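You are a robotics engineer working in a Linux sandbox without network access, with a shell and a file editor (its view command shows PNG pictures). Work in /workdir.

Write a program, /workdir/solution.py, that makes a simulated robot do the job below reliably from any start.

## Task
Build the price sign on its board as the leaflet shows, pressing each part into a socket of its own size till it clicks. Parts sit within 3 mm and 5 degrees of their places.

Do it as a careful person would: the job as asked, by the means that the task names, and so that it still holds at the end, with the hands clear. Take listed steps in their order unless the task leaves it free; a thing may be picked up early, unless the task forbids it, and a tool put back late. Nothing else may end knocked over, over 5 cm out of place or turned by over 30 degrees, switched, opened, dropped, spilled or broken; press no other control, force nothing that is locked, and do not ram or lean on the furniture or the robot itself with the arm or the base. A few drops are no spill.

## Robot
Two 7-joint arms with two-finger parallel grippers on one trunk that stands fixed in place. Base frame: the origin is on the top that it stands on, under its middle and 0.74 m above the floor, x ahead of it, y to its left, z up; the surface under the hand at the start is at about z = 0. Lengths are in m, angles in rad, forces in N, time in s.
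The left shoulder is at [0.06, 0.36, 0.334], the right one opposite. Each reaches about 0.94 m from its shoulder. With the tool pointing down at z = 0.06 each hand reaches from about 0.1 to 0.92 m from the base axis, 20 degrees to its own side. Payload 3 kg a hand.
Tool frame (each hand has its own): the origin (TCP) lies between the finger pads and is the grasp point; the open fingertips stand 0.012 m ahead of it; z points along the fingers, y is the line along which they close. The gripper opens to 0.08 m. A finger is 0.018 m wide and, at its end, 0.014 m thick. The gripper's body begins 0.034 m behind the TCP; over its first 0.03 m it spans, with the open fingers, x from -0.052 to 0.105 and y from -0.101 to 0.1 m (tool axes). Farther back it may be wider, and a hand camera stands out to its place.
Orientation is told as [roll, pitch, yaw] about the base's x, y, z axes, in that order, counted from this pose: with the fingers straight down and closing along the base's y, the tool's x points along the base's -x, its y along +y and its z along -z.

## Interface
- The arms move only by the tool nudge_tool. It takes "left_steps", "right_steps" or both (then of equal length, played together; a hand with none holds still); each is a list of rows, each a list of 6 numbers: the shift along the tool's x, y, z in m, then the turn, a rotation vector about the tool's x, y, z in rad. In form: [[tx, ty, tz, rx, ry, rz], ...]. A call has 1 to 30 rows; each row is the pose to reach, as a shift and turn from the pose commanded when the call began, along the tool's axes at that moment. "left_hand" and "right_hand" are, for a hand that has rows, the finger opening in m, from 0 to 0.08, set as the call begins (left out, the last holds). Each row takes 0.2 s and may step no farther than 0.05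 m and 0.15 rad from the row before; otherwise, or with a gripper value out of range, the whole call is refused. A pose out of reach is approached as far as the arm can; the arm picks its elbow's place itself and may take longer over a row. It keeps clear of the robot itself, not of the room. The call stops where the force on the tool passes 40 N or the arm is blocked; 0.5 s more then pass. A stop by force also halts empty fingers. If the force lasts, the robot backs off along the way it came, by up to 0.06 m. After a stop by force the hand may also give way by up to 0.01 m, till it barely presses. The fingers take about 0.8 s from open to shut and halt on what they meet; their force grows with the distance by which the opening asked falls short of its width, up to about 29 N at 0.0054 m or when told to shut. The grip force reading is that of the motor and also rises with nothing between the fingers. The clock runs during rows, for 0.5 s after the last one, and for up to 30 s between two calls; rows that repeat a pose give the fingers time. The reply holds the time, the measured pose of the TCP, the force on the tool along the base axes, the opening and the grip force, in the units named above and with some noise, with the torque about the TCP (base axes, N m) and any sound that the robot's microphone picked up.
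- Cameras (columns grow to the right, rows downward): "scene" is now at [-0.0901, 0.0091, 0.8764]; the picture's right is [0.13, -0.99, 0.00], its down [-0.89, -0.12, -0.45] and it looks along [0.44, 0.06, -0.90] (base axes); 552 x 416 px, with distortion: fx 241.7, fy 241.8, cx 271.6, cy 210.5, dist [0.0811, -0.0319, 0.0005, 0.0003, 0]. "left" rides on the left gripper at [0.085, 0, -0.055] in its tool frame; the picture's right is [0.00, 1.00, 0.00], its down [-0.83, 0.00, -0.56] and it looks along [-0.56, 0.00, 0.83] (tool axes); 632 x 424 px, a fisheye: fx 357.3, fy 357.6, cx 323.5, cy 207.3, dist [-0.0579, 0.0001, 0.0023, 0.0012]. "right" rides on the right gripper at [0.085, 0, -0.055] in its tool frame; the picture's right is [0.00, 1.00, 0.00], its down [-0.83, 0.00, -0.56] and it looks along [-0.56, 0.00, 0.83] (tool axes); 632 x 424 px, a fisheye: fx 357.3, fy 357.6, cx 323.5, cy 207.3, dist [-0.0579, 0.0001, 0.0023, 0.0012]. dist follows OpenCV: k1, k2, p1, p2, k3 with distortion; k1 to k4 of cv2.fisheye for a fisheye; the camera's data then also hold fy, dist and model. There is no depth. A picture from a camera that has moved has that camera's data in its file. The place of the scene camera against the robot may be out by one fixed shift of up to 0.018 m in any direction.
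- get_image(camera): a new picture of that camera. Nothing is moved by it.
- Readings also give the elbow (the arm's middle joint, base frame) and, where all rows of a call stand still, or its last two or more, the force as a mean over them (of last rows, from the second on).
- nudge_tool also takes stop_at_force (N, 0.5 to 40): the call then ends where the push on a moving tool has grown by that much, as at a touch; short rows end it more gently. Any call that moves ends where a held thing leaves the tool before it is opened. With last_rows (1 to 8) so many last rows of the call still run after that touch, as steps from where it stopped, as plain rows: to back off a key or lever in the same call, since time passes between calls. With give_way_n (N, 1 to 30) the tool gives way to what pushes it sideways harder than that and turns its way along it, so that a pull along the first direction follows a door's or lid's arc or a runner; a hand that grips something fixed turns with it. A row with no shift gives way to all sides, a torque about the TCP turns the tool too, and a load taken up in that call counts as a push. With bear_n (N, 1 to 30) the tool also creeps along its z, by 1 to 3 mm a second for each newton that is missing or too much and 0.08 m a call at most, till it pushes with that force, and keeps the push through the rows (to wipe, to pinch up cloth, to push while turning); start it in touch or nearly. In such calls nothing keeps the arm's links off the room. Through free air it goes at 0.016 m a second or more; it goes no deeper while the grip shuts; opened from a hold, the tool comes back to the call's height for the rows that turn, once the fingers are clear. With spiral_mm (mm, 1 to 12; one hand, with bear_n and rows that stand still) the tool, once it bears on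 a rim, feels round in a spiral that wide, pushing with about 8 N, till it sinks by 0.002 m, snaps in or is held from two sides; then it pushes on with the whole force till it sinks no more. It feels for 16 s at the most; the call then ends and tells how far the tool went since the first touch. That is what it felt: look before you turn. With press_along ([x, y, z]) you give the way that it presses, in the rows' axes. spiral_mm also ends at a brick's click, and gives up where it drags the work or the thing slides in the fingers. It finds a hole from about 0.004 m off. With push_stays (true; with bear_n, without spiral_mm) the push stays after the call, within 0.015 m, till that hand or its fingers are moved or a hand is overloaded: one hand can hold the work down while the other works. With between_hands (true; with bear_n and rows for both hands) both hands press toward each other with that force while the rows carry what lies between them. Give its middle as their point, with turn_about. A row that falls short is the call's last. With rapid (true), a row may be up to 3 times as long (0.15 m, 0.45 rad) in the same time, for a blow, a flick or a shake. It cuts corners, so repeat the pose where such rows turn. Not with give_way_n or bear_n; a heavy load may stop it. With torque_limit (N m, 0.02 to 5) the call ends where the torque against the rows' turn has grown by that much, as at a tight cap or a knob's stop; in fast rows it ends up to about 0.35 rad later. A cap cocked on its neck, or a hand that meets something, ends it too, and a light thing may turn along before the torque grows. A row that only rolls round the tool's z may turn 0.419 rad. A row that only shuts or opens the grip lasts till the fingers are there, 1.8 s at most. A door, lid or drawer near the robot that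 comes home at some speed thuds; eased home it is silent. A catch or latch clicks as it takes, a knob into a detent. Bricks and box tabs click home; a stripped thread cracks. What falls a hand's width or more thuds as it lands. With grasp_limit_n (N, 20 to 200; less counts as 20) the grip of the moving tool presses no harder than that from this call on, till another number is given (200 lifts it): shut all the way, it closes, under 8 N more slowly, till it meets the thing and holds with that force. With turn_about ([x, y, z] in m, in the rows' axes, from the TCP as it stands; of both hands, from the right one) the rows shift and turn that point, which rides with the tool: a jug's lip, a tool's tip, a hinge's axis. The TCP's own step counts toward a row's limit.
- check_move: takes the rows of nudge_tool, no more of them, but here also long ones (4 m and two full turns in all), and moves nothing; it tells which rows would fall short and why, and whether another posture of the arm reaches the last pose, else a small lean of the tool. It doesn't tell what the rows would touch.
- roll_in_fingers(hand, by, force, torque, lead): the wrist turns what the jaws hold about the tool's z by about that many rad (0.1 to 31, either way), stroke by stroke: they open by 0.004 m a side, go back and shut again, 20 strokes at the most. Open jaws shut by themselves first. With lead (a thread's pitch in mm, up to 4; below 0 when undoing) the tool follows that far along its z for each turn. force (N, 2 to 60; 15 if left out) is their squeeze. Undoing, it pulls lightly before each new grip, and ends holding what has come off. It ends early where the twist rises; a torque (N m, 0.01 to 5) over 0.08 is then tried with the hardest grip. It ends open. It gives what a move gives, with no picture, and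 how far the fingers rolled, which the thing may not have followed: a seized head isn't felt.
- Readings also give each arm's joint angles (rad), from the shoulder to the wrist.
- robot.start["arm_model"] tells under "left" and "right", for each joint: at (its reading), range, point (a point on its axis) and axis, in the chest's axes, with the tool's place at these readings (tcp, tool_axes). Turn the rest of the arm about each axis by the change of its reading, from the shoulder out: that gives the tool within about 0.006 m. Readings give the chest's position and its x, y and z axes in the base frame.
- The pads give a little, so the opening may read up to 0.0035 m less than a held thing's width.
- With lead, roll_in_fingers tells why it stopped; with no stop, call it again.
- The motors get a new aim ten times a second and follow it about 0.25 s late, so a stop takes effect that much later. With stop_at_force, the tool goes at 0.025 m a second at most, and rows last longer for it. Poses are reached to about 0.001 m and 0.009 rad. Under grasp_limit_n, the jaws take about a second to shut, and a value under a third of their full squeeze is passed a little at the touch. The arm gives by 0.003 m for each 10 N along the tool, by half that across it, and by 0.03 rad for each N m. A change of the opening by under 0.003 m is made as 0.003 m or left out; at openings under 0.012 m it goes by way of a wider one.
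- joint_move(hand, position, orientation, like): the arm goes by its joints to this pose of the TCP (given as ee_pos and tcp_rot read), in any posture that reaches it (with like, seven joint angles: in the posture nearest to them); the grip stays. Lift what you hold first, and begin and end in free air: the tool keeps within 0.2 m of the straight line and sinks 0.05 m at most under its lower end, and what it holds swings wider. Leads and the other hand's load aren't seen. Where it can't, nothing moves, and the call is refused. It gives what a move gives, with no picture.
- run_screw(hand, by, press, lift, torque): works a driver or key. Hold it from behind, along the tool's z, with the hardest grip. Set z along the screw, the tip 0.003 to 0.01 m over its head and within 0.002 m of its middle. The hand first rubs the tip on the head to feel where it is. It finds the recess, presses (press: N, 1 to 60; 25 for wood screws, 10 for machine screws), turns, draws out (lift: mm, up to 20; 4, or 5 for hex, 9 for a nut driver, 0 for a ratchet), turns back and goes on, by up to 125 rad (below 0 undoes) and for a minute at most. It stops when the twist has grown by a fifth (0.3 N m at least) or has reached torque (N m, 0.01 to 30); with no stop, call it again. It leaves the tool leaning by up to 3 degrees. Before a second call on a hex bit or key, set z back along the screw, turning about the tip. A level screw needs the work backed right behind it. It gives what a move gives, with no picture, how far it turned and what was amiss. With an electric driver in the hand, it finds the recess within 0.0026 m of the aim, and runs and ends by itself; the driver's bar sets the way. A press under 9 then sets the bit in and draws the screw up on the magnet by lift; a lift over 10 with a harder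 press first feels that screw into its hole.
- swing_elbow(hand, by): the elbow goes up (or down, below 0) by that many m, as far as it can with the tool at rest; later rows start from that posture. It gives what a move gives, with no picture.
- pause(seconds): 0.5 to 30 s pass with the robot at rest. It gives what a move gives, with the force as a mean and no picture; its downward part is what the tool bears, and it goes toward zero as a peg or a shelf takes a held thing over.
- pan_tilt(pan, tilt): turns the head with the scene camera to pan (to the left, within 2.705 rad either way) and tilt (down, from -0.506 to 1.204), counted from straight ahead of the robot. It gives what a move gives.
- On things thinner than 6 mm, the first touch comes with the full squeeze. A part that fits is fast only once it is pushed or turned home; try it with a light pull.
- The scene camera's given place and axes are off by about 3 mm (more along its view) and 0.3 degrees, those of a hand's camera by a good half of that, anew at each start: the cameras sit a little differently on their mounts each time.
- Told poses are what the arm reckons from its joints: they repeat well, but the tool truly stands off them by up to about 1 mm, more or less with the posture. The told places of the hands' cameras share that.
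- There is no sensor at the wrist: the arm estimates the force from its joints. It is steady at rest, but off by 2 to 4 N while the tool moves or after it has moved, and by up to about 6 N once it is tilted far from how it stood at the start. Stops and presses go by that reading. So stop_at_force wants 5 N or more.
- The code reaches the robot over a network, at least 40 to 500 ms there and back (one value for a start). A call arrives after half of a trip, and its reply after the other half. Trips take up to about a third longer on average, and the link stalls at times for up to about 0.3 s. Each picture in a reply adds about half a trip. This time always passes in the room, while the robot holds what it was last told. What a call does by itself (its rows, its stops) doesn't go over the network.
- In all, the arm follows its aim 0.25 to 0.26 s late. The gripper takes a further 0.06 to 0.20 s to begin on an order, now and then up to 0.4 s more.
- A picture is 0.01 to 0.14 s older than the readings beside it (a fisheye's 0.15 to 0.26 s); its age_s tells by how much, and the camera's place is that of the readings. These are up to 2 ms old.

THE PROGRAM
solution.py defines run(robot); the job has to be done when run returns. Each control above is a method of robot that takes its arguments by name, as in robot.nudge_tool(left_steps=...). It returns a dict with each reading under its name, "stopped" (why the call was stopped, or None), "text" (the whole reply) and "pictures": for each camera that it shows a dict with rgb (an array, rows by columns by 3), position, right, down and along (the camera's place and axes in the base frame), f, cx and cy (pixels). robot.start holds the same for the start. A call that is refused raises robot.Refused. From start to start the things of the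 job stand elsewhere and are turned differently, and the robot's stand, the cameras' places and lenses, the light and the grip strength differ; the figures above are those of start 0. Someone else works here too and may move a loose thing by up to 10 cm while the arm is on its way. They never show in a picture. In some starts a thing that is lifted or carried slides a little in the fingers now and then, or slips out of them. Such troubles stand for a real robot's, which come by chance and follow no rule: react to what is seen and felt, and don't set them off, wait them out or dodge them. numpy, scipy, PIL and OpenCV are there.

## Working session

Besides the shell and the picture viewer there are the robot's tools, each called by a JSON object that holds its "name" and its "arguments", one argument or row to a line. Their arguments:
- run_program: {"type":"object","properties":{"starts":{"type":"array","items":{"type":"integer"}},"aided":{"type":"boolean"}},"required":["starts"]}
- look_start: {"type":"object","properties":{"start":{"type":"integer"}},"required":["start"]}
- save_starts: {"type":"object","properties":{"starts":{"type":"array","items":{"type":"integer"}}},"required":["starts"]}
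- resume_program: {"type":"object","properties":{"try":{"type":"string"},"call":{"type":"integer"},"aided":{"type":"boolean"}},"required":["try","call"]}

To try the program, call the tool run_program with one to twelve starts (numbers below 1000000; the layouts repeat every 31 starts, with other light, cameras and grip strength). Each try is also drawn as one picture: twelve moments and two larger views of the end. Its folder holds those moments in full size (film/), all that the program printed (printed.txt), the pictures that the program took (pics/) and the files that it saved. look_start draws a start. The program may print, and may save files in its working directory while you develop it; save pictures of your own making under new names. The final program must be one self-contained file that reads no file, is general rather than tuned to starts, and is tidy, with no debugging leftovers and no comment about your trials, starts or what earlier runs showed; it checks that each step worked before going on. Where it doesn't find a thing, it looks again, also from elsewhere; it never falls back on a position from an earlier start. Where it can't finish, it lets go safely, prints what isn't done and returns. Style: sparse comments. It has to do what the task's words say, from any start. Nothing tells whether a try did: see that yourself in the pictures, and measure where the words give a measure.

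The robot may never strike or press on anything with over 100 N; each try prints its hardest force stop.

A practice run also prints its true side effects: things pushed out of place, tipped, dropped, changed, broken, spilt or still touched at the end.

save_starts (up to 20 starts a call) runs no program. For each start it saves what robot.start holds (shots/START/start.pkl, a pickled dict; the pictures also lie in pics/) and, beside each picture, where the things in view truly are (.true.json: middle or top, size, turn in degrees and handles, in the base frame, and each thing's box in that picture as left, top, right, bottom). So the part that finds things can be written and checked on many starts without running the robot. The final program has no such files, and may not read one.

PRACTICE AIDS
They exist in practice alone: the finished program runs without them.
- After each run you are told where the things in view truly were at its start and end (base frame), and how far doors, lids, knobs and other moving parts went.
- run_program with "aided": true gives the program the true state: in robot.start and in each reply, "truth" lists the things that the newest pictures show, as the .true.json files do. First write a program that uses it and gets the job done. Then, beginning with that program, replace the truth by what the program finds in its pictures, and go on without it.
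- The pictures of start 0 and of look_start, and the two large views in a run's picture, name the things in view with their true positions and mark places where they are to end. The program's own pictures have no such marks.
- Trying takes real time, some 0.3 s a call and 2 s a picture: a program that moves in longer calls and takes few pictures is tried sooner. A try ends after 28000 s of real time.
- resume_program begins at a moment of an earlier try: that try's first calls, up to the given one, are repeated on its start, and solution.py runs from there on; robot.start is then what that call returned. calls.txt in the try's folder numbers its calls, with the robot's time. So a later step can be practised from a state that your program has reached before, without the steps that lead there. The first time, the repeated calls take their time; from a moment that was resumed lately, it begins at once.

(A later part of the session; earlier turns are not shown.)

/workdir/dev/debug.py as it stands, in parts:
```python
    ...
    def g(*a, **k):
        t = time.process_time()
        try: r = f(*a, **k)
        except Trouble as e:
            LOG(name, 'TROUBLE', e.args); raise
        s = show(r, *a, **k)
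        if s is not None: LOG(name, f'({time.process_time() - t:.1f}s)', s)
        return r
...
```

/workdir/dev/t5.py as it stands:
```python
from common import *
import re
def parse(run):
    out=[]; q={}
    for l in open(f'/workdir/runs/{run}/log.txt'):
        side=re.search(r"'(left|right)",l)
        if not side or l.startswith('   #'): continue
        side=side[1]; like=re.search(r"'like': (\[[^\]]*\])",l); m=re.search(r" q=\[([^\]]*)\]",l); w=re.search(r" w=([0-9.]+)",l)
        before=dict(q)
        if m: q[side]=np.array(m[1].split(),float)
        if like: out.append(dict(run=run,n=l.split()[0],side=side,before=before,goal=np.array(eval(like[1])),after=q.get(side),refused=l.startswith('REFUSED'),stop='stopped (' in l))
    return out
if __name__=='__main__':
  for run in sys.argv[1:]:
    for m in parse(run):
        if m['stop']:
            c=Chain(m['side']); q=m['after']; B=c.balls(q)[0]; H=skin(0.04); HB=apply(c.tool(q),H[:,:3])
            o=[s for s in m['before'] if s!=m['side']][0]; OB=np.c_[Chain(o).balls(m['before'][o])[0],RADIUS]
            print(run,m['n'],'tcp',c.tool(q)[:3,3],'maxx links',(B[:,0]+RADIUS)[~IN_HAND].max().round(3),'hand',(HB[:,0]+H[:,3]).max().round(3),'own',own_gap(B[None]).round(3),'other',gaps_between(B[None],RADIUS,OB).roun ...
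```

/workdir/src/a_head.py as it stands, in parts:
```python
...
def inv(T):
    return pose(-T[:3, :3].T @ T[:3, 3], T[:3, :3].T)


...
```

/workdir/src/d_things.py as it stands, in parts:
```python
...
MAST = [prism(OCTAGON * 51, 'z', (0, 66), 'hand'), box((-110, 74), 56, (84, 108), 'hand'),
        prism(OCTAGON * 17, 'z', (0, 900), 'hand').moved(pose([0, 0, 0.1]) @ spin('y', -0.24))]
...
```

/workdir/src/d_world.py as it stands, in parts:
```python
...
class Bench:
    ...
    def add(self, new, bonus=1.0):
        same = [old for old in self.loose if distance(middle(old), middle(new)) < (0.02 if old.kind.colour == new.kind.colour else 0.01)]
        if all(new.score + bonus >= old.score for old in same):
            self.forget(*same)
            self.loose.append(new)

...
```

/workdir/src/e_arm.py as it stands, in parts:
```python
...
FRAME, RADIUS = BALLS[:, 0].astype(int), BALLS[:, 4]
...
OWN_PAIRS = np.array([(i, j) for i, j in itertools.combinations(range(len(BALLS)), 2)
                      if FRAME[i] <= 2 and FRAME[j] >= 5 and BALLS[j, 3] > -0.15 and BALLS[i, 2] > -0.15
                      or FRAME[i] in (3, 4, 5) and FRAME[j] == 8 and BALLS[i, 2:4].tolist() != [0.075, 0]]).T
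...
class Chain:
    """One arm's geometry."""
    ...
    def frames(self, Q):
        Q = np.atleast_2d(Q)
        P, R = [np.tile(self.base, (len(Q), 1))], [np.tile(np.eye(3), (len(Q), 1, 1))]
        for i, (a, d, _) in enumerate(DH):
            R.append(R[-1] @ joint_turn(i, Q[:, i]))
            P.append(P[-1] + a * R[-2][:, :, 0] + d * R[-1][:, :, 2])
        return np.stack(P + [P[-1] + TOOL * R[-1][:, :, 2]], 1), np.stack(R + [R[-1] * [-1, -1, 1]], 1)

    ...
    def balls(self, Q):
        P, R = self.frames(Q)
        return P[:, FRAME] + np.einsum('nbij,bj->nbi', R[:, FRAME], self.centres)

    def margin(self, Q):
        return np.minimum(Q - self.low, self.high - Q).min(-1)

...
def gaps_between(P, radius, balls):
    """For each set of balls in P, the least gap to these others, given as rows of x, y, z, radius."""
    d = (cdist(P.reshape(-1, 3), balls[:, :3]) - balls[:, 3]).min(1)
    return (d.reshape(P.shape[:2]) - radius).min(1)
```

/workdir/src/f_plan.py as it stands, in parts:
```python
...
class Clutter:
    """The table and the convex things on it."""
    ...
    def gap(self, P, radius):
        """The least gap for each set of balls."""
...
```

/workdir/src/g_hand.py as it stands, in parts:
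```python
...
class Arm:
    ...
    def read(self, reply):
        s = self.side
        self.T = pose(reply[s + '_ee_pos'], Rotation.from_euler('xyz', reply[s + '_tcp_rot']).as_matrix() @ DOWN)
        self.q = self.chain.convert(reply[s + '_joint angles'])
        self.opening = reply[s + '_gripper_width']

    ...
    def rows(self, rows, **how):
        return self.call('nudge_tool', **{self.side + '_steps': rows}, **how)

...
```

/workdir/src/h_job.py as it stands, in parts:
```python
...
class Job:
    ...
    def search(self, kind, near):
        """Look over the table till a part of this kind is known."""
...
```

```bash
cd /workdir && cat > dev/t6.py <<'E'
from t5 import *
ms=[m for run in sys.argv[1:] for m in parse(run) if m['side'] in m['before'] and len(m['before'])==2]
def feats(m):
    c=Chain(m['side']); Q=np.linspace(m['before'][m['side']],m['goal'],40); B=c.balls(Q)
    o=[s for s in m['before'] if s!=m['side']][0]; OB=np.c_[Chain(o).balls(m['before'][o])[0],RADIUS]
    P=c.frames(Q)[0][:,8]; i,j=OWN_PAIRS; g=np.linalg.norm(B[:,i]-B[:,j],axis=2)-RADIUS[i]-RADIUS[j]
    k=np.unravel_index(g.argmin(),g.shape)
    mast=Clutter(MAST,floor=-1).gap(B[:,FRAME>1],RADIUS[FRAME>1])
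    return dict(own=g.min(),at=k[0],pair=(int(i[k[1]]),int(j[k[1]])),ownend=g[-1].min(),other=gaps_between(B,RADIUS,OB).min(),mast=mast.min(),stray=np.linalg.norm(P-np.linspace(P[0],P[-1],40),axis=1).max(),sink=min(P[0,2],P[-1,2])-P[:,2].min(),low=(B[:,FRAME>1,2]-RADIUS[FRAME>1]).min(),dq=abs(Q[0]-Q[-1]).max(),lim=c.margin(Q[-1]))
seen=set()
def show(m,f): print(m['run'][4:],m['n'],m['side'][0],m['before'][m['side']],m['goal'],{k:(round(float(v),3) if not isinstance(v,tuple) else v) for k,v in f.items()})
F=[(m,feats(m)) for m in ms]
for m,f in F:
    if m['refused'] and tuple(m['goal']) not in seen: seen.add(tuple(m['goal'])); show(m,f)
print('accepted')
A=[(m,f) for m,f in F if not m['refused']]
for k,s in (('own',1),('other',1),('mast',1),('stray',-1),('sink',-1),('low',1),('dq',-1)): print(k,np.round(sorted([s*f[k] for m,f in A])[:12],3).tolist())
print(len(A), 'left',sum(m['side']=='left' for m,f in A))
E
python3 dev/t6.py 017_start4 017_start6 017_start28 | sed "s/'//g" | cut -c1-300
```

```text
start4 REFUSED l [ 0.19 -0.42  0.33 -2.67 -1.44  3.3   1.91] [-0.15  0.21  0.06 -2.54 -0.83  1.86  2.81] {own: 0.153, at: 0.0, pair: (22, 32), ownend: 0.155, other: 0.481, mast: 0.195, stray: 0.142, sink: 0.0, low: 0.052, dq: 1.44, lim: 0.496}
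start4 REFUSED l [ 0.19 -0.42  0.33 -2.67 -1.44  3.3   1.91] [ 0.96  0.06 -1.19 -2.81 -2.36  2.39  2.94] {own: 0.088, at: 39.0, pair: (8, 25), ownend: 0.088, other: 0.481, mast: 0.196, stray: 0.07, sink: 0.003, low: 0.054, dq: 1.52, lim: 0.226}
start4 REFUSED l [ 0.19 -0.42  0.33 -2.67 -1.44  3.3   1.91] [-1.41  0.04  1.34 -2.85 -1.48  2.08  2.81] {own: 0.084, at: 39.0, pair: (6, 24), ownend: 0.084, other: 0.481, mast: 0.195, stray: 0.113, sink: 0.001, low: 0.052, dq: 1.6, lim: 0.186}
start6 REFUSED l [-0.24  0.87 -1.15 -2.25  0.91  2.06  2.44] [-0.2   1.12 -0.97 -1.83 -0.11  3.31  1.2 ] {own: 0.136, at: 39.0, pair: (22, 33), ownend: 0.136, other: 0.027, mast: 0.021, stray: 0.112, sink: 0.0, low: 0.049, dq: 1.25, lim: 0.407}
start6 REFUSED l [-1.01  0.19  0.5  -2.75 -0.39  2.9  -0.93] [-2.11 -0.46  2.01 -2.96  0.22  3.62  0.69] {own: 0.04, at: 39.0, pair: (6, 23), ownend: 0.04, other: 0.369, mast: 0.146, stray: 0.087, sink: 0.0, low: 0.047, dq: 1.62, lim: 0.076}
start6 REFUSED l [-1.01  0.19  0.5  -2.75 -0.39  2.9  -0.93] [-1.42 -1.43  1.91 -2.79  0.78  2.02  1.59] {own: 0.046, at: 39.0, pair: (6, 22), ownend: 0.046, other: 0.369, mast: 0.179, stray: 0.139, sink: 0.0, low: 0.047, dq: 2.52, lim: 0.246}
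start6 REFUSED l [-1.3  -0.54  1.15 -2.75 -1.42  3.22 -1.45] [-1.6  -1.27  1.81 -2.73 -2.49  3.54 -1.95] {own: 0.061, at: 39.0, pair: (6, 25), ownend: 0.061, other: 0.483, mast: 0.163, stray: 0.057, sink: 0.008, low: 0.055, dq: 1.07, lim: 0.127}
start6 REFUSED l [-1.3  -0.54  1.15 -2.75 -1.42  3.22 -1.45] [ 1.22  0.23 -1.12 -2.62  0.52  2.62  1.32] {own: 0.116, at: 39.0, pair: (8, 21), ownend: 0.116, other: 0.457, mast: 0.195, stray: 0.118, sink: 0.002, low: 0.088, dq: 2.77, lim: 0.416}
start6 REFUSED l [-1.3  -0.54  1.15 -2.75 -1.42  3.22 -1.45] [-0.22 -0.03  0.21 -2.66  0.43  3.42 -1.02] {own: 0.121, at: 0.0, pair: (6, 24), ownend: 0.147, other: 0.46, mast: 0.197, stray: 0.102, sink: 0.0, low: 0.179, dq: 1.85, lim: 0.297}
start6 REFUSED l [-1.3  -0.54  1.15 -2.75 -1.42  3.22 -1.45] [-2.22 -0.39  2.16 -2.95  0.42  3.64  0.5 ] {own: 0.031, at: 39.0, pair: (6, 22), ownend: 0.031, other: 0.458, mast: 0.162, stray: 0.054, sink: 0.0, low: 0.09, dq: 1.95, lim: 0.077}
start28 REFUSED l [ 1.52 -0.45 -1.78 -2.92 -1.31  2.68  2.97] [ 0.43  0.53 -1.02 -2.41 -1.69  2.68  2.75] {own: 0.061, at: 0.0, pair: (8, 24), ownend: 0.167, other: 0.266, mast: 0.194, stray: 0.082, sink: 0.0, low: 0.046, dq: 1.09, lim: 0.626}
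start28 REFUSED l [ 1.52 -0.45 -1.78 -2.92 -1.31  2.68  2.97] [ 0.46  0.57 -1.18 -2.49 -0.9   3.09  1.91] {own: 0.061, at: 0.0, pair: (8, 24), ownend: 0.157, other: 0.214, mast: 0.192, stray: 0.072, sink: 0.0, low: 0.046, dq: 1.06, lim: 0.546}
start28 REFUSED l [ 1.52 -0.45 -1.78 -2.92 -1.31  2.68  2.97] [ 0.51  0.63 -1.06 -2.41 -0.7   2.39  2.36] {own: 0.061, at: 0.0, pair: (8, 24), ownend: 0.166, other: 0.244, mast: 0.194, stray: 0.087, sink: 0.0, low: 0.046, dq: 1.08, lim: 0.626}
start28 REFUSED l [ 0.11  0.42  1.02 -2.67  2.15  3.57  0.13] [-0.54 -0.43  1.43 -2.71  1.4   2.7   0.99] {own: 0.042, at: 39.0, pair: (6, 22), ownend: 0.042, other: 0.449, mast: 0.195, stray: 0.065, sink: 0.0, low: 0.045, dq: 0.87, lim: 0.326}
start28 REFUSED l [ 0.11  0.42  1.02 -2.67  2.15  3.57  0.13] [ 0.39 -0.37  0.5  -2.59  2.2   3.29  0.32] {own: 0.074, at: 0.0, pair: (6, 22), ownend: 0.127, other: 0.45, mast: 0.195, stray: 0.044, sink: 0.0, low: 0.045, dq: 0.79, lim: 0.427}
start28 REFUSED l [ 0.11  0.42  1.02 -2.67  2.15  3.57  0.13] [ 0.84 -0.03 -0.39 -2.81  1.23  3.44  1.42] {own: 0.062, at: 39.0, pair: (9, 21), ownend: 0.062, other: 0.45, mast: 0.195, stray: 0.042, sink: 0.003, low: 0.042, dq: 1.41, lim: 0.226}
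start28 REFUSED l [ 1.13  0.25 -0.71 -2.59 -2.14  3.26  0.01] [ 0.53  0.63 -1.2  -2.53 -0.57  3.15  1.65] {own: 0.134, at: 18.0, pair: (22, 33), ownend: 0.148, other: 0.28, mast: 0.205, stray: 0.113, sink: 0.01, low: 0.037, dq: 1.64, lim: 0.506}
start28 REFUSED l [ 1.13  0.25 -0.71 -2.59 -2.14  3.26  0.01] [ 1.09 -0.21 -1.33 -2.51 -2.18  2.94  0.89] {own: 0.136, at: 37.0, pair: (22, 33), ownend: 0.136, other: 0.375, mast: 0.235, stray: 0.049, sink: 0.0, low: 0.054, dq: 0.88, lim: 0.526}
start28 REFUSED l [-0.27  0.41 -0.73 -2.5   0.7   2.72 -1.06] [ 0.33  0.53 -0.75 -2.55  1.44  3.43 -0.21] {own: 0.109, at: 39.0, pair: (9, 21), ownend: 0.109, other: 0.182, mast: 0.085, stray: 0.027, sink: 0.0, low: 0.046, dq: 0.85, lim: 0.287}
start28 REFUSED l [-0.27  0.41 -0.73 -2.5   0.7   2.72 -1.06] [ 0.28  1.02 -0.82 -2.2   1.29  3.49  0.11] {own: 0.133, at: 39.0, pair: (22, 33), ownend: 0.133, other: 0.182, mast: 0.085, stray: 0.039, sink: 0.002, low: 0.039, dq: 1.17, lim: 0.227}
start28 REFUSED l [ 1.04 -0.62 -2.12 -2.45 -1.04  2.53 -0.84] [ 0.62  0.75 -1.08 -2.53  0.56  3.14  0.75] {own: 0.135, at: 39.0, pair: (22, 33), ownend: 0.135, other: 0.162, mast: 0.054, stray: 0.145, sink: 0.0, low: 0.045, dq: 1.6, lim: 0.506}
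start28 REFUSED l [ 1.04 -0.62 -2.12 -2.45 -1.04  2.53 -0.84] [-0.08  0.48 -0.85 -2.67  0.29  3.52  0.5 ] {own: 0.127, at: 39.0, pair: (22, 33), ownend: 0.127, other: 0.162, mast: 0.054, stray: 0.15, sink: 0.0, low: 0.045, dq: 1.34, lim: 0.197}
start28 REFUSED l [ 0.28 -0.01 -0.91 -2.97 -0.1   2.97 -0.53] [-0.53  0.14 -0.51 -2.84 -2.8   3.34  1.46] {own: 0.013, at: 39.0, pair: (1, 29), ownend: 0.013, other: 0.072, mast: 0.082, stray: 0.072, sink: 0.0, low: 0.046, dq: 2.7, lim: 0.062}
start28 REFUSED r [ 0.75  0.38  0.43 -2.01 -0.69  2.31  0.56] [ 1.18  0.53  0.18 -2.09 -0.18  2.61  1.18] {own: 0.145, at: 0.0, pair: (22, 36), ownend: 0.156, other: 0.016, mast: 0.083, stray: 0.012, sink: 0.0, low: 0.048, dq: 0.62, lim: 0.897}
start28 REFUSED r [ 0.75  0.38  0.43 -2.01 -0.69  2.31  0.56] [ 1.67  0.55 -0.3  -2.08  0.3   2.59  0.85] {own: 0.145, at: 0.0, pair: (22, 36), ownend: 0.155, other: 0.021, mast: 0.078, stray: 0.03, sink: 0.0, low: 0.048, dq: 0.99, lim: 0.956}
start28 REFUSED r [ 0.75  0.38  0.43 -2.01 -0.69  2.31  0.56] [ 0.6   0.72  0.76 -2.04 -0.78  2.44  1.56] {own: 0.139, at: 39.0, pair: (22, 29), ownend: 0.139, other: 0.018, mast: 0.085, stray: 0.016, sink: 0.0, low: 0.046, dq: 1.0, lim: 0.517}
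start28 REFUSED l [-0.89  0.38  0.95 -2.65 -0.89  2.74  0.01] [-1.43 -1.31  1.83 -2.52  0.56  1.82  1.85] {own: 0.122, at: 29.0, pair: (22, 33), ownend: 0.127, other: 0.123, mast: 0.223, stray: 0.12, sink: 0.0, low: 0.048, dq: 1.84, lim: 0.417}
start28 REFUSED l [-0.89  0.38  0.95 -2.65 -0.89  2.74  0.01] [-1.06 -1.18  1.92 -2.88  0.55  2.46  1.65] {own: 0.038, at: 39.0, pair: (6, 22), ownend: 0.038, other: 0.133, mast: 0.223, stray: 0.079, sink: 0.0, low: 0.048, dq: 1.64, lim: 0.156}
start28 REFUSED l [-0.89  0.38  0.95 -2.65 -0.89  2.74  0.01] [-1.55 -0.79  1.54 -2.92 -0.92  3.44  1.98] {own: 0.059, at: 39.0, pair: (6, 24), ownend: 0.059, other: 0.105, mast: 0.223, stray: 0.074, sink: 0.0, low: 0.048, dq: 1.97, lim: 0.116}
start28 REFUSED l [-0.89  0.38  0.95 -2.65 -0.89  2.74  0.01] [-1.35 -1.44  1.71 -2.92 -0.97  3.6   2.55] {own: 0.06, at: 39.0, pair: (6, 24), ownend: 0.06, other: 0.107, mast: 0.223, stray: 0.12, sink: 0.0, low: 0.048, dq: 2.54, lim: 0.116}
start28 REFUSED l [ 0.16  0.3   0.64 -2.72  2.01  3.55  2.71] [ 0.45  0.37 -0.9  -2.45  0.52  3.16  1.41] {own: 0.074, at: 0.0, pair: (6, 22), ownend: 0.142, other: 0.224, mast: 0.196, stray: 0.097, sink: 0.004, low: 0.044, dq: 1.54, lim: 0.557}
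start28 REFUSED l [ 0.16  0.3   0.64 -2.72  2.01  3.55  2.71] [-0.66 -0.42  1.25 -2.63  1.21  2.73  2.34] {own: 0.067, at: 16.0, pair: (6, 22), ownend: 0.079, other: 0.448, mast: 0.195, stray: 0.064, sink: 0.0, low: 0.048, dq: 0.82, lim: 0.406}
accepted
own [0.034, 0.034, 0.034, 0.035, 0.036, 0.036, 0.037, 0.037, 0.037, 0.037, 0.038, 0.038]
other [-0.023, -0.019, -0.018, -0.018, -0.017, -0.017, -0.017, -0.016, -0.016, -0.016, -0.016, -0.016]
mast [-0.002, -0.001, -0.001, 0.001, 0.002, 0.002, 0.004, 0.016, 0.018, 0.019, 0.021, 0.021]
stray [-0.16, -0.157, -0.157, -0.156, -0.153, -0.152, -0.151, -0.149, -0.144, -0.143, -0.14, -0.14]
sink [-0.033, -0.033, -0.033, -0.033, -0.032, -0.028, -0.028, -0.027, -0.026, -0.026, -0.025, -0.024]
low [0.01, 0.022, 0.031, 0.034, 0.034, 0.035, 0.035, 0.036, 0.037, 0.037, 0.038, 0.038]
dq [-2.95, -2.66, -2.46, -2.42, -2.19, -1.97, -1.94, -1.89, -1.85, -1.78, -1.71, -1.68]
608 left 331
```

```bash
cd /workdir && grep -B2 -A2 REFUSED runs/017_start4/log.txt | cut -c1-330; grep -B1 -A1 REFUSED runs/017_start28/log.txt | cut -c1-330 | head -40
```

```text
93 [269] joint_move {'hand': 'left', 'position': [0.4448, 0.3067, 0.1815], 'like': [-0.22, -0.08, -0.24, -2.7, -1.96, 3.36, 1.74], 'orientation': [0.1149, -0.4719, -0.2214]} -> t=161.4 p=[444.6 306.6 181.6] q=[-0.16 -0.07 -0.3  -2.69 -1.99  3.37  1.77] F=[-1.5, -1.6, -0.6] w=0.0331 g=34.4  stops so far: 1, the hardest at 40 N
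94 [272] joint_move {'hand': 'left', 'position': [0.4034, 0.6845, 0.3463], 'like': [0.19, -0.41, 0.33, -2.65, -1.51, 3.3, 1.98], 'orientation': [0.4692, -0.7791, -0.0336]} -> t=163.3 p=[402.6 684.8 346.6] q=[ 0.19 -0.42  0.33 -2.67 -1.44  3.3   1.91] F=[-0.3, -0.4, -0.1] w=0.0331 g=33.8  stops so far: 1, the hardest at 40 N
REFUSED joint_move {'hand': 'left', 'position': [0.3654, 0.2064, 0.1248], 'like': [-0.15, 0.21, 0.06, -2.54, -0.83, 1.86, 2.81], 'orientation': [-0.0, -1.0208, -2.2708]} it found no way there; nothing moved
REFUSED joint_move {'hand': 'left', 'position': [0.4346, 0.2064, 0.1248], 'like': [0.96, 0.06, -1.19, -2.81, -2.36, 2.39, 2.94], 'orientation': [-0.0, -1.0208, -0.8708]} it found no way there; nothing moved
REFUSED joint_move {'hand': 'left', 'position': [0.36, 0.2083, 0.1248], 'like': [-1.41, 0.04, 1.34, -2.85, -1.48, 2.08, 2.81], 'orientation': [-0.0, -1.0208, -1.5708]} it found no way there; nothing moved
95 [278] joint_move {'hand': 'left', 'position': [0.5907, 0.2471, 0.2656], 'like': [-0.45, -0.0, 0.08, -2.4, -1.66, 3.15, 2.04], 'orientation': [0.3356, -0.6737, -0.8701]} -> t=166.2 p=[590.3 247.6 266.1] q=[-0.36 -0.01 -0.02 -2.41 -1.65  3.15  2.02] F=[-2.6, -1.7, 0.0] w=0.0331 g=34.1  stops so far: 1, the hardest at 40 N
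96 [281] joint_move {'hand': 'left', 'position': [0.28, -0.1921, 0.1277], 'like': [-1.1, 0.41, -0.18, -2.14, -1.88, 3.0, 2.17], 'orientation': [-0.0, -0.6708, -1.5708]} -> t=168.9 p=[ 281.  -191.7  128. ] q=[-1.09  0.41 -0.19 -2.14 -1.87  3.    2.17] F=[-1.8, -1.8, -0.3] w=0.0331 g=34.2  stops so far: 1, the hardest at 40 N
   # meetings (0.3s) 5.057701710411447
REFUSED joint_move {'hand': 'left', 'position': [0.44, 0.0083, 0.1248], 'like': [0.43, 0.53, -1.02, -2.41, -1.69, 2.68, 2.75], 'orientation': [-0.0, -1.0208, -1.5708]} it found no way there; nothing moved
REFUSED joint_move {'hand': 'left', 'position': [0.44, 0.0079, 0.1277], 'like': [0.46, 0.57, -1.18, -2.49, -0.9, 3.09, 1.91], 'orientation': [-0.0, -0.6708, -1.5708]} it found no way there; nothing moved
REFUSED joint_move {'hand': 'left', 'position': [0.3654, 0.0064, 0.1248], 'like': [0.51, 0.63, -1.06, -2.41, -0.7, 2.39, 2.36], 'orientation': [-0.0, -1.0208, -2.2708]} it found no way there; nothing moved
93 [291] joint_move {'hand': 'left', 'position': [0.36, 0.0079, 0.1277], 'like': [1.11, -0.31, -1.95, -2.59, -1.82, 2.46, 2.3], 'orientation': [0.0, -0.6708, -1.5708]} -> t=187.2 p=[359.2   7.4 128.3] q=[ 1.06 -0.34 -1.9  -2.59 -1.84  2.43  2.29] F=[-0.7, 0.9, -1.5] w=0.0331 g=42.5 
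--
155 [491] joint_move {'hand': 'right', 'position': [0.5462, -0.2614, 0.407], 'like': [0.2, -0.2, 0.0, -2.1, 0.0, 1.9, -1.5], 'orientation': [0.0, 0.0, 1.7]} -> t=303.1 p=[ 546.5 -261.3  407.4] q=[ 0.27 -0.2  -0.06 -2.1  -0.01  1.9  -1.49] F=[0.1, 1.9, -1.2] w=0.02 g=0.1 
REFUSED joint_move {'hand': 'left', 'position': [0.3788, 0.6467, 0.1702], 'like': [-0.54, -0.43, 1.43, -2.71, 1.4, 2.7, 0.99], 'orientation': [0.2864, 0.2466, -1.2692]} it found no way there; nothing moved
REFUSED joint_move {'hand': 'left', 'position': [0.4148, 0.6225, 0.3238], 'like': [0.39, -0.37, 0.5, -2.59, 2.2, 3.29, 0.32], 'orientation': [0.7529, 0.4427, -1.4588]} it found no way there; nothing moved
REFUSED joint_move {'hand': 'left', 'position': [0.4709, 0.4092, 0.1755], 'like': [0.84, -0.03, -0.39, -2.81, 1.23, 3.44, 1.42], 'orientation': [0.4522, 0.2783, -2.1915]} it found no way there; nothing moved
156 [501] joint_move {'hand': 'left', 'position': [0.5693, 0.318, 0.1883], 'like': [0.29, 0.24, -0.11, -2.25, 2.1, 3.47, -0.63], 'orientation': [0.4782, -0.3073, -1.4577]} -> t=308.6 p=[569.6 317.9 188.2] q=[ 0.27  0.24 -0.09 -2.26  2.08  3.47 -0.6 ] F=[0.2, 1.1, -1.0] w=0.047 g=42.1 
--
189 [591] joint_move {'hand': 'left', 'position': [0.3685, 0.5644, 0.0813], 'like': [1.14, 0.26, -0.71, -2.58, -2.19, 3.26, 0.06], 'orientation': [-0.2115, 0.2193, 2.5972]} -> t=372.7 p=[369.2 564.8  81.8] q=[ 1.13  0.25 -0.71 -2.59 -2.14  3.26  0.01] F=[-0.8, -0.9, 0.3] w=0.047 g=41.9 
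REFUSED joint_move {'hand': 'left', 'position': [0.44, 0.0079, 0.1277], 'like': [0.53, 0.63, -1.2, -2.53, -0.57, 3.15, 1.65], 'orientation': [-0.0, -0.6708, -1.5708]} it found no way there; nothing moved
REFUSED joint_move {'hand': 'left', 'position': [0.5498, 0.305, 0.2285], 'like': [1.09, -0.21, -1.33, -2.51, -2.18, 2.94, 0.89], 'orientation': [-0.7363, -0.2804, 1.0167]} it found no way there; nothing moved
190 [600] joint_move {'hand': 'left', 'position': [0.5021, 0.1015, 0.1578], 'like': [0.7, 0.38, -1.12, -2.45, -1.19, 2.68, 1.07], 'orientation': [-0.8016, -0.2594, -0.201]} -> t=377.2 p=[501.8 101.8 157.7] q=[ 0.69  0.36 -1.1  -2.45 -1.22  2.67  1.09] F=[0.6, 2.1, -0.3] w=0.047 g=41.9 
--
   # meetings (0.3s) 4.318226963027799
REFUSED joint_move {'hand': 'left', 'position': [0.36, 0.0085, 0.1285], 'like': [0.33, 0.53, -0.75, -2.55, 1.44, 3.43, -0.21], 'orientation': [-0.0, -0.6708, -1.5708]} it found no way there; nothing moved
REFUSED joint_move {'hand': 'left', 'position': [0.44, -0.0908, 0.1253], 'like': [0.28, 1.02, -0.82, -2.2, 1.29, 3.49, 0.11], 'orientation': [-0.0, -1.0208, -1.5708]} it found no way there; nothing moved
346 [989] joint_move {'hand': 'left', 'position': [0.3041, -0.0615, 0.0969], 'like': [0.18, 0.61, -1.09, -2.45, 1.43, 2.62, -1.29], 'orientation': [-0.0045, -0.2595, -0.7824]} -> t=661.2 p=[304.3 -61.8  96.7] q=[ 0.14  0.57 -1.05 -2.45  1.4   2.65 -1.29] F=[-0.7, 1.3, 0.8] w=0.0249 g=41.9 
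--
   # meetings (0.3s) 3.919105999583459
REFUSED joint_move {'hand': 'left', 'position': [0.44, 0.0085, 0.1285], 'like': [0.62, 0.75, -1.08, -2.53, 0.56, 3.14, 0.75], 'orientation': [-0.0, -0.6708, -1.5708]} it found no way there; nothing moved
REFUSED joint_move {'hand': 'left', 'position': [0.28, -0.0915, 0.1285], 'like': [-0.08, 0.48, -0.85, -2.67, 0.29, 3.52, 0.5], 'orientation': [-0.0, -0.6708, -1.5708]} it found no way there; nothing moved
REFUSED joint_move {'hand': 'left', 'position': [0.44, 0.0085, 0.1285], 'like': [0.62, 0.75, -1.08, -2.53, 0.56, 3.14, 0.75], 'orientation': [-0.0, -0.6708, -1.5708]} it found no way there; nothing moved
380 [1078] joint_move {'hand': 'left', 'position': [0.3808, -0.0804, 0.2862], 'like': [0.81, 0.39, -1.68, -2.35, -0.26, 2.55, 0.28], 'orientation': [-0.5314, -0.2668, -0.8356]} -> t=726.1 p=[381.3 -80.4 286.4] q=[ 0.8   0.4  -1.68 -2.35 -0.23  2.55  0.25] F=[-1.0, -0.5, -0.5] w=0.0351 g=42.1 
--
   # choose (0.0s) ==== left cost 3.67 long green bar/0 [190.84 214.58   5.99] 108 s=0.82 spot None
REFUSED joint_move {'hand': 'left', 'position': [0.178, 0.2105, 0.069], 'like': [-0.53, 0.14, -0.51, -2.84, -2.8, 3.34, 1.46], 'orientation': [0.0, 0.0, 0.3092]} it found no way there; nothing moved
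REFUSED joint_move {'hand': 'left', 'position': [0.178, 0.2105, 0.069], 'like': [-0.53, 0.14, -0.51, -2.84, -2.8, 3.34, 1.46], 'orientation': [0.0, 0.0, 0.3092]} it found no way there; nothing moved
REFUSED joint_move {'hand': 'left', 'position': [0.178, 0.2105, 0.069], 'like': [-0.53, 0.14, -0.51, -2.84, -2.8, 3.34, 1.46], 'orientation': [0.0, 0.0, 0.3092]} it found no way there; nothing moved
REFUSED joint_move {'hand': 'left', 'position': [0.178, 0.2105, 0.069], 'like': [-0.53, 0.14, -0.51, -2.84, -2.8, 3.34, 1.46], 'orientation': [0.0, 0.0, 0.3092]} it found no way there; nothing moved
REFUSED joint_move {'hand': 'left', 'position': [0.178, 0.2105, 0.069], 'like': [-0.53, 0.14, -0.51, -2.84, -2.8, 3.34, 1.46], 'orientation': [0.0, 0.0, 0.3092]} it found no way there; nothing moved
482 [1358] joint_move {'hand': 'right', 'position': [0.4265, -0.3501, 0.0792], 'like': [-0.96, 0.22, 0.93, -2.69, -0.65, 2.58, -0.21], 'orientation': [-0.0093, 0.2072, 0.7751]} -> t=917.5 p=[ 426.2 -351.    78.7] q=[-0.98  0.22  0.95 -2.69 -0.65  2.58 -0.2 ] F=[1.4, 0.3, -0.4] w=0.0481 g=0.0  stops so far: 2, the hardest at 40 N
483 [1359] joint_move {'hand': 'right', 'position': [0.3281, -0.7775, 0.407], 'like': [-1.0, -0.2, 0.0, -2.1, 0.0, 1.9, -0.22], 'orientation': [0.0, 0.0, -0.777]} -> t=920.2 p=[ 327.5 -777.2  407.5] q=[-1.   -0.2   0.   -2.1  -0.    1.9  -0.22] F=[0.2, 1.4, 0.3] w=0.0481 g=0.1  stops so far: 2, the hardest at 40 N
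REFUSED joint_move {'hand': 'left', 'position': [0.178, 0.2105, 0.069], 'like': [-0.53, 0.14, -0.51, -2.84, -2.8, 3.34, 1.46], 'orientation': [0.0, 0.0, 0.3092]} it found no way there; nothing moved
REFUSED joint_move {'hand': 'left', 'position': [0.178, 0.2105, 0.069], 'like': [-0.53, 0.14, -0.51, -2.84, -2.8, 3.34, 1.46], 'orientation': [0.0, 0.0, 0.3092]} it found no way there; nothing moved
REFUSED joint_move {'hand': 'left', 'position': [0.178, 0.2105, 0.069], 'like': [-0.53, 0.14, -0.51, -2.84, -2.8, 3.34, 1.46], 'orientation': [0.0, 0.0, 0.3092]} it found no way there; nothing moved
REFUSED joint_move {'hand': 'left', 'position': [0.178, 0.2105, 0.069], 'like': [-0.53, 0.14, -0.51, -2.84, -2.8, 3.34, 1.46], 'orientation': [0.0, 0.0, 0.3092]} it found no way there; nothing moved
```

```bash
cd /workdir && python3 - <<'E'
s=open('dev/t5.py').read()
s=s.replace("out=[]; q={}","out=[]; q={}; g={'left':0,'right':0}")
s=s.replace("if m: q[side]=","if m: g[side]=float(re.search(r' g=([0-9.]+)',l)[1])\n        if m: q[side]=")
s=s.replace("dict(run=run,","dict(load=g[side]>10,run=run,")
open('dev/t5.py','w').write(s)
E
cat > dev/t7.py <<'E'
from t5 import *
ms=[m for run in sys.argv[1:] for m in parse(run) if m['side'] in m['before'] and len(m['before'])==2]
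from collections import Counter
seen=set(); rows=[]
for m in ms:
    key=(tuple(m['goal']),tuple(m['before'][m['side']]))
    if key in seen: continue
    seen.add(key)
    c=Chain(m['side']); Q=np.linspace(m['before'][m['side']],m['goal'],40); P,R=c.frames(Q); R=R[:,8]
    tilt=np.arccos(-R[:,2,2]); ro=Rotation.from_matrix(R); tot=(ro[0].inv()*ro[-1]).magnitude(); length=(ro[:-1].inv()*ro[1:]).magnitude().sum()
    elbow=P[:,4]
    rows.append((m,dict(tilt0=tilt[0],tilt1=tilt[-1],over=tilt.max()-max(tilt[0],tilt[-1]),tot=tot,length=length,elz=elbow[-1,2],dist=np.linalg.norm(P[0,8]-P[-1,8]),sinkw=P[:,7,2].min())))
print(Counter((m['side'],m['load'],m['refused']) for m,f in rows))
for m,f in rows:
    if m['refused']: print(m['side'][0],m['load'],m['goal'],{k:round(float(v),2) for k,v in f.items()})
for k in rows[0][1]:
    print(k,np.percentile([f[k] for m,f in rows if not m['refused'] and m['load']],[0,5,50,95,100]))
A=[m for m,f in rows if not m['refused'] and not m['stop']]
d=np.array([abs(m['after']-m['goal']).max() for m in A]); print(np.percentile(d,[50,90,99,100]))
for i in np.argsort(-d)[:12]: print(A[i]['side'],A[i]['goal'],A[i]['after'])
for side in ('left','right'):
    G=np.array([m['after'] for m in A if m['side']==side]); print(side,G.min(0),G.max(0))
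E
python3 dev/t7.py 017_start4 017_start6 017_start28 | sed "s/'//g"
```

```text
Counter({(left, False, False): 236, (right, False, False): 208, (left, True, False): 94, (right, True, False): 67, (left, True, True): 29, (right, False, True): 3, (left, False, True): 1})
l True [-0.15  0.21  0.06 -2.54 -0.83  1.86  2.81] {tilt0: 0.88, tilt1: 1.02, over: 0.0, tot: 2.61, length: 2.67, elz: 0.63, dist: 0.53, sinkw: 0.23}
l True [ 0.96  0.06 -1.19 -2.81 -2.36  2.39  2.94] {tilt0: 0.88, tilt1: 1.02, over: 0.0, tot: 1.26, length: 1.37, elz: 0.65, dist: 0.53, sinkw: 0.23}
l True [-1.41  0.04  1.34 -2.85 -1.48  2.08  2.81] {tilt0: 0.88, tilt1: 1.02, over: 0.0, tot: 1.93, length: 1.95, elz: 0.65, dist: 0.52, sinkw: 0.23}
l True [-0.2   1.12 -0.97 -1.83 -0.11  3.31  1.2 ] {tilt0: 0.3, tilt1: 0.98, over: 0.0, tot: 2.92, length: 2.93, elz: 0.43, dist: 0.38, sinkw: 0.25}
l True [-2.11 -0.46  2.01 -2.96  0.22  3.62  0.69] {tilt0: 0.0, tilt1: 0.67, over: 0.0, tot: 1.76, length: 1.77, elz: 0.6, dist: 0.06, sinkw: 0.28}
l True [-1.42 -1.43  1.91 -2.79  0.78  2.02  1.59] {tilt0: 0.0, tilt1: 1.01, over: 0.0, tot: 3.07, length: 3.12, elz: 0.35, dist: 0.13, sinkw: 0.23}
l True [-1.6  -1.27  1.81 -2.73 -2.49  3.54 -1.95] {tilt0: 0.74, tilt1: 1.02, over: 0.0, tot: 2.23, length: 2.3, elz: 0.41, dist: 0.25, sinkw: 0.24}
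l True [ 1.22  0.23 -1.12 -2.62  0.52  2.62  1.32] {tilt0: 0.74, tilt1: 0.06, over: 0.03, tot: 1.88, length: 4.75, elz: 0.63, dist: 0.11, sinkw: 0.32}
l True [-0.22 -0.03  0.21 -2.66  0.43  3.42 -1.02] {tilt0: 0.74, tilt1: 0.77, over: 0.06, tot: 2.44, length: 2.5, elz: 0.65, dist: 0.12, sinkw: 0.36}
l True [-2.22 -0.39  2.16 -2.95  0.42  3.64  0.5 ] {tilt0: 0.74, tilt1: 0.67, over: 0.0, tot: 2.61, length: 3.7, elz: 0.61, dist: 0.15, sinkw: 0.29}
l True [-1.42 -1.43  1.91 -2.79  0.78  2.02  1.59] {tilt0: 0.74, tilt1: 1.01, over: 0.15, tot: 1.9, length: 4.58, elz: 0.35, dist: 0.25, sinkw: 0.23}
l True [ 0.43  0.53 -1.02 -2.41 -1.69  2.68  2.75] {tilt0: 0.01, tilt1: 1.02, over: 0.0, tot: 1.08, length: 1.27, elz: 0.58, dist: 0.4, sinkw: 0.23}
l True [ 0.46  0.57 -1.18 -2.49 -0.9   3.09  1.91] {tilt0: 0.01, tilt1: 0.67, over: 0.0, tot: 0.77, length: 0.93, elz: 0.58, dist: 0.4, sinkw: 0.27}
l True [ 0.51  0.63 -1.06 -2.41 -0.7   2.39  2.36] {tilt0: 0.01, tilt1: 1.02, over: 0.0, tot: 1.05, length: 1.2, elz: 0.57, dist: 0.39, sinkw: 0.23}
l True [-0.54 -0.43  1.43 -2.71  1.4   2.7   0.99] {tilt0: 0.0, tilt1: 0.38, over: 0.11, tot: 0.39, length: 0.63, elz: 0.63, dist: 0.19, sinkw: 0.27}
l True [ 0.39 -0.37  0.5  -2.59  2.2   3.29  0.32] {tilt0: 0.0, tilt1: 0.84, over: 0.0, tot: 0.93, length: 0.96, elz: 0.65, dist: 0.32, sinkw: 0.27}
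l True [ 0.84 -0.03 -0.39 -2.81  1.23  3.44  1.42] {tilt0: 0.0, tilt1: 0.53, over: 0.0, tot: 1.14, length: 1.19, elz: 0.65, dist: 0.31, sinkw: 0.27}
l True [ 0.53  0.63 -1.2  -2.53 -0.57  3.15  1.65] {tilt0: 0.3, tilt1: 0.67, over: 0.0, tot: 2.29, length: 4.08, elz: 0.57, dist: 0.56, sinkw: 0.26}
l True [ 1.09 -0.21 -1.33 -2.51 -2.18  2.94  0.89] {tilt0: 0.3, tilt1: 0.79, over: 0.0, tot: 1.71, length: 1.71, elz: 0.65, dist: 0.35, sinkw: 0.28}
l True [ 0.33  0.53 -0.75 -2.55  1.44  3.43 -0.21] {tilt0: 0.0, tilt1: 0.67, over: 0.0, tot: 1.2, length: 1.21, elz: 0.58, dist: 0.13, sinkw: 0.27}
l True [ 0.28  1.02 -0.82 -2.2   1.29  3.49  0.11] {tilt0: 0.0, tilt1: 1.02, over: 0.0, tot: 1.42, length: 1.49, elz: 0.45, dist: 0.19, sinkw: 0.23}
l True [ 0.62  0.75 -1.08 -2.53  0.56  3.14  0.75] {tilt0: 0.01, tilt1: 0.67, over: 0.0, tot: 2.24, length: 2.24, elz: 0.54, dist: 0.13, sinkw: 0.27}
l True [-0.08  0.48 -0.85 -2.67  0.29  3.52  0.5 ] {tilt0: 0.01, tilt1: 0.68, over: 0.0, tot: 2.25, length: 2.26, elz: 0.59, dist: 0.12, sinkw: 0.27}
l False [-0.53  0.14 -0.51 -2.84 -2.8   3.34  1.46] {tilt0: 0.01, tilt1: 0.01, over: 0.18, tot: 0.31, length: 0.54, elz: 0.64, dist: 0.15, sinkw: 0.27}
r False [ 1.18  0.53  0.18 -2.09 -0.18  2.61  1.18] {tilt0: 0.34, tilt1: 0.0, over: 0.0, tot: 0.83, length: 0.84, elz: 0.57, dist: 0.2, sinkw: 0.28}
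r False [ 1.67  0.55 -0.3  -2.08  0.3   2.59  0.85] {tilt0: 0.34, tilt1: 0.0, over: 0.0, tot: 0.84, length: 0.87, elz: 0.56, dist: 0.2, sinkw: 0.28}
r False [ 0.6   0.72  0.76 -2.04 -0.78  2.44  1.56] {tilt0: 0.34, tilt1: 0.01, over: 0.0, tot: 0.83, length: 0.84, elz: 0.53, dist: 0.2, sinkw: 0.28}
l True [-1.43 -1.31  1.83 -2.52  0.56  1.82  1.85] {tilt0: 0.0, tilt1: 1.02, over: 0.0, tot: 3.14, length: 3.17, elz: 0.4, dist: 0.18, sinkw: 0.23}
l True [-1.06 -1.18  1.92 -2.88  0.55  2.46  1.65] {tilt0: 0.0, tilt1: 1.02, over: 0.0, tot: 2.52, length: 2.57, elz: 0.43, dist: 0.18, sinkw: 0.23}
l True [-1.55 -0.79  1.54 -2.92 -0.92  3.44  1.98] {tilt0: 0.0, tilt1: 0.67, over: 0.0, tot: 1.83, length: 1.84, elz: 0.56, dist: 0.16, sinkw: 0.28}
l True [-1.35 -1.44  1.71 -2.92 -0.97  3.6   2.55] {tilt0: 0.0, tilt1: 1.02, over: 0.0, tot: 1.94, length: 1.95, elz: 0.36, dist: 0.16, sinkw: 0.23}
l True [ 0.45  0.37 -0.9  -2.45  0.52  3.16  1.41] {tilt0: 0.19, tilt1: 0.55, over: 0.0, tot: 1.73, length: 1.8, elz: 0.61, dist: 0.49, sinkw: 0.27}
l True [-0.66 -0.42  1.25 -2.63  1.21  2.73  2.34] {tilt0: 0.19, tilt1: 0.46, over: 0.1, tot: 1.25, length: 1.41, elz: 0.63, dist: 0.25, sinkw: 0.27}
tilt0 [0.   0.   0.3  0.9  0.97]
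tilt1 [0.   0.   0.28 1.02 1.03]
over [0.   0.   0.   0.   0.06]
tot [0.08 0.23 0.94 2.52 3.11]
length [0.08 0.23 0.95 2.55 3.7 ]
elz [0.36 0.45 0.59 0.65 0.66]
dist [0.04 0.07 0.19 0.39 0.56]
sinkw [0.21 0.23 0.28 0.29 0.42]
[0.02 0.06 0.22 0.34]
left [ 0.16  0.04 -0.39 -2.36  0.23  2.1  -1.33] [-0.18  0.04 -0.05 -2.36  0.21  2.1  -1.32]
right [-0.34  0.02  0.26 -1.86 -1.09  2.05 -2.11] [-0.62  0.02  0.54 -1.86 -1.1   2.04 -2.11]
right [-0.61  0.02  1.17 -2.6   1.07  2.08 -0.95] [-0.33  0.01  0.89 -2.6   1.07  2.07 -0.95]
left [-0.25 -0.02 -0.37 -2.97 -0.02  2.96 -0.6 ] [-0.02 -0.02 -0.6  -2.97 -0.06  2.96 -0.57]
left [ 0.21  0.92 -1.04 -2.25  0.31  3.29 -0.73] [ 0.21  0.91 -1.08 -2.26  0.08  3.29 -0.53]
left [ 0.24  0.01 -1.12 -2.74  0.57  2.75  0.14] [ 0.02  0.01 -0.9  -2.74  0.55  2.75  0.15]
right [-1.92  0.02  0.52 -2.3   0.16  1.88 -1.28] [-1.71  0.02  0.3  -2.31  0.16  1.88 -1.28]
left [ 0.41 -0.01 -0.63 -2.28  0.51  2.06  1.14] [ 0.2  -0.01 -0.41 -2.28  0.51  2.06  1.14]
right [ 0.33  0.04  0.16 -2.17 -0.47  2.43 -0.87] [ 0.12  0.05  0.38 -2.17 -0.48  2.42 -0.85]
left [ 0.54  0.06 -0.06 -2.28  0.09  2.33  0.25] [ 0.73  0.06 -0.25 -2.28  0.1   2.33  0.24]
left [ 1.31 -0.08 -0.34 -2.43  0.38  2.31  0.67] [ 1.15 -0.07 -0.19 -2.43  0.4   2.31  0.66]
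left [ 1.31  0.22 -1.3  -2.79  0.58  3.37 -0.95] [ 1.37  0.24 -1.39 -2.81  0.42  3.36 -0.8 ]
left [-2.44 -0.98 -2.12 -2.98 -2.57  1.27 -1.95] [ 2.68  1.39  1.64 -1.21  2.76  3.64  3.44]
right [-2.48 -0.95 -1.22 -2.98 -2.61  1.28 -3.11] [ 2.57  1.16  1.65 -1.33  1.89  3.65  1.68]
```

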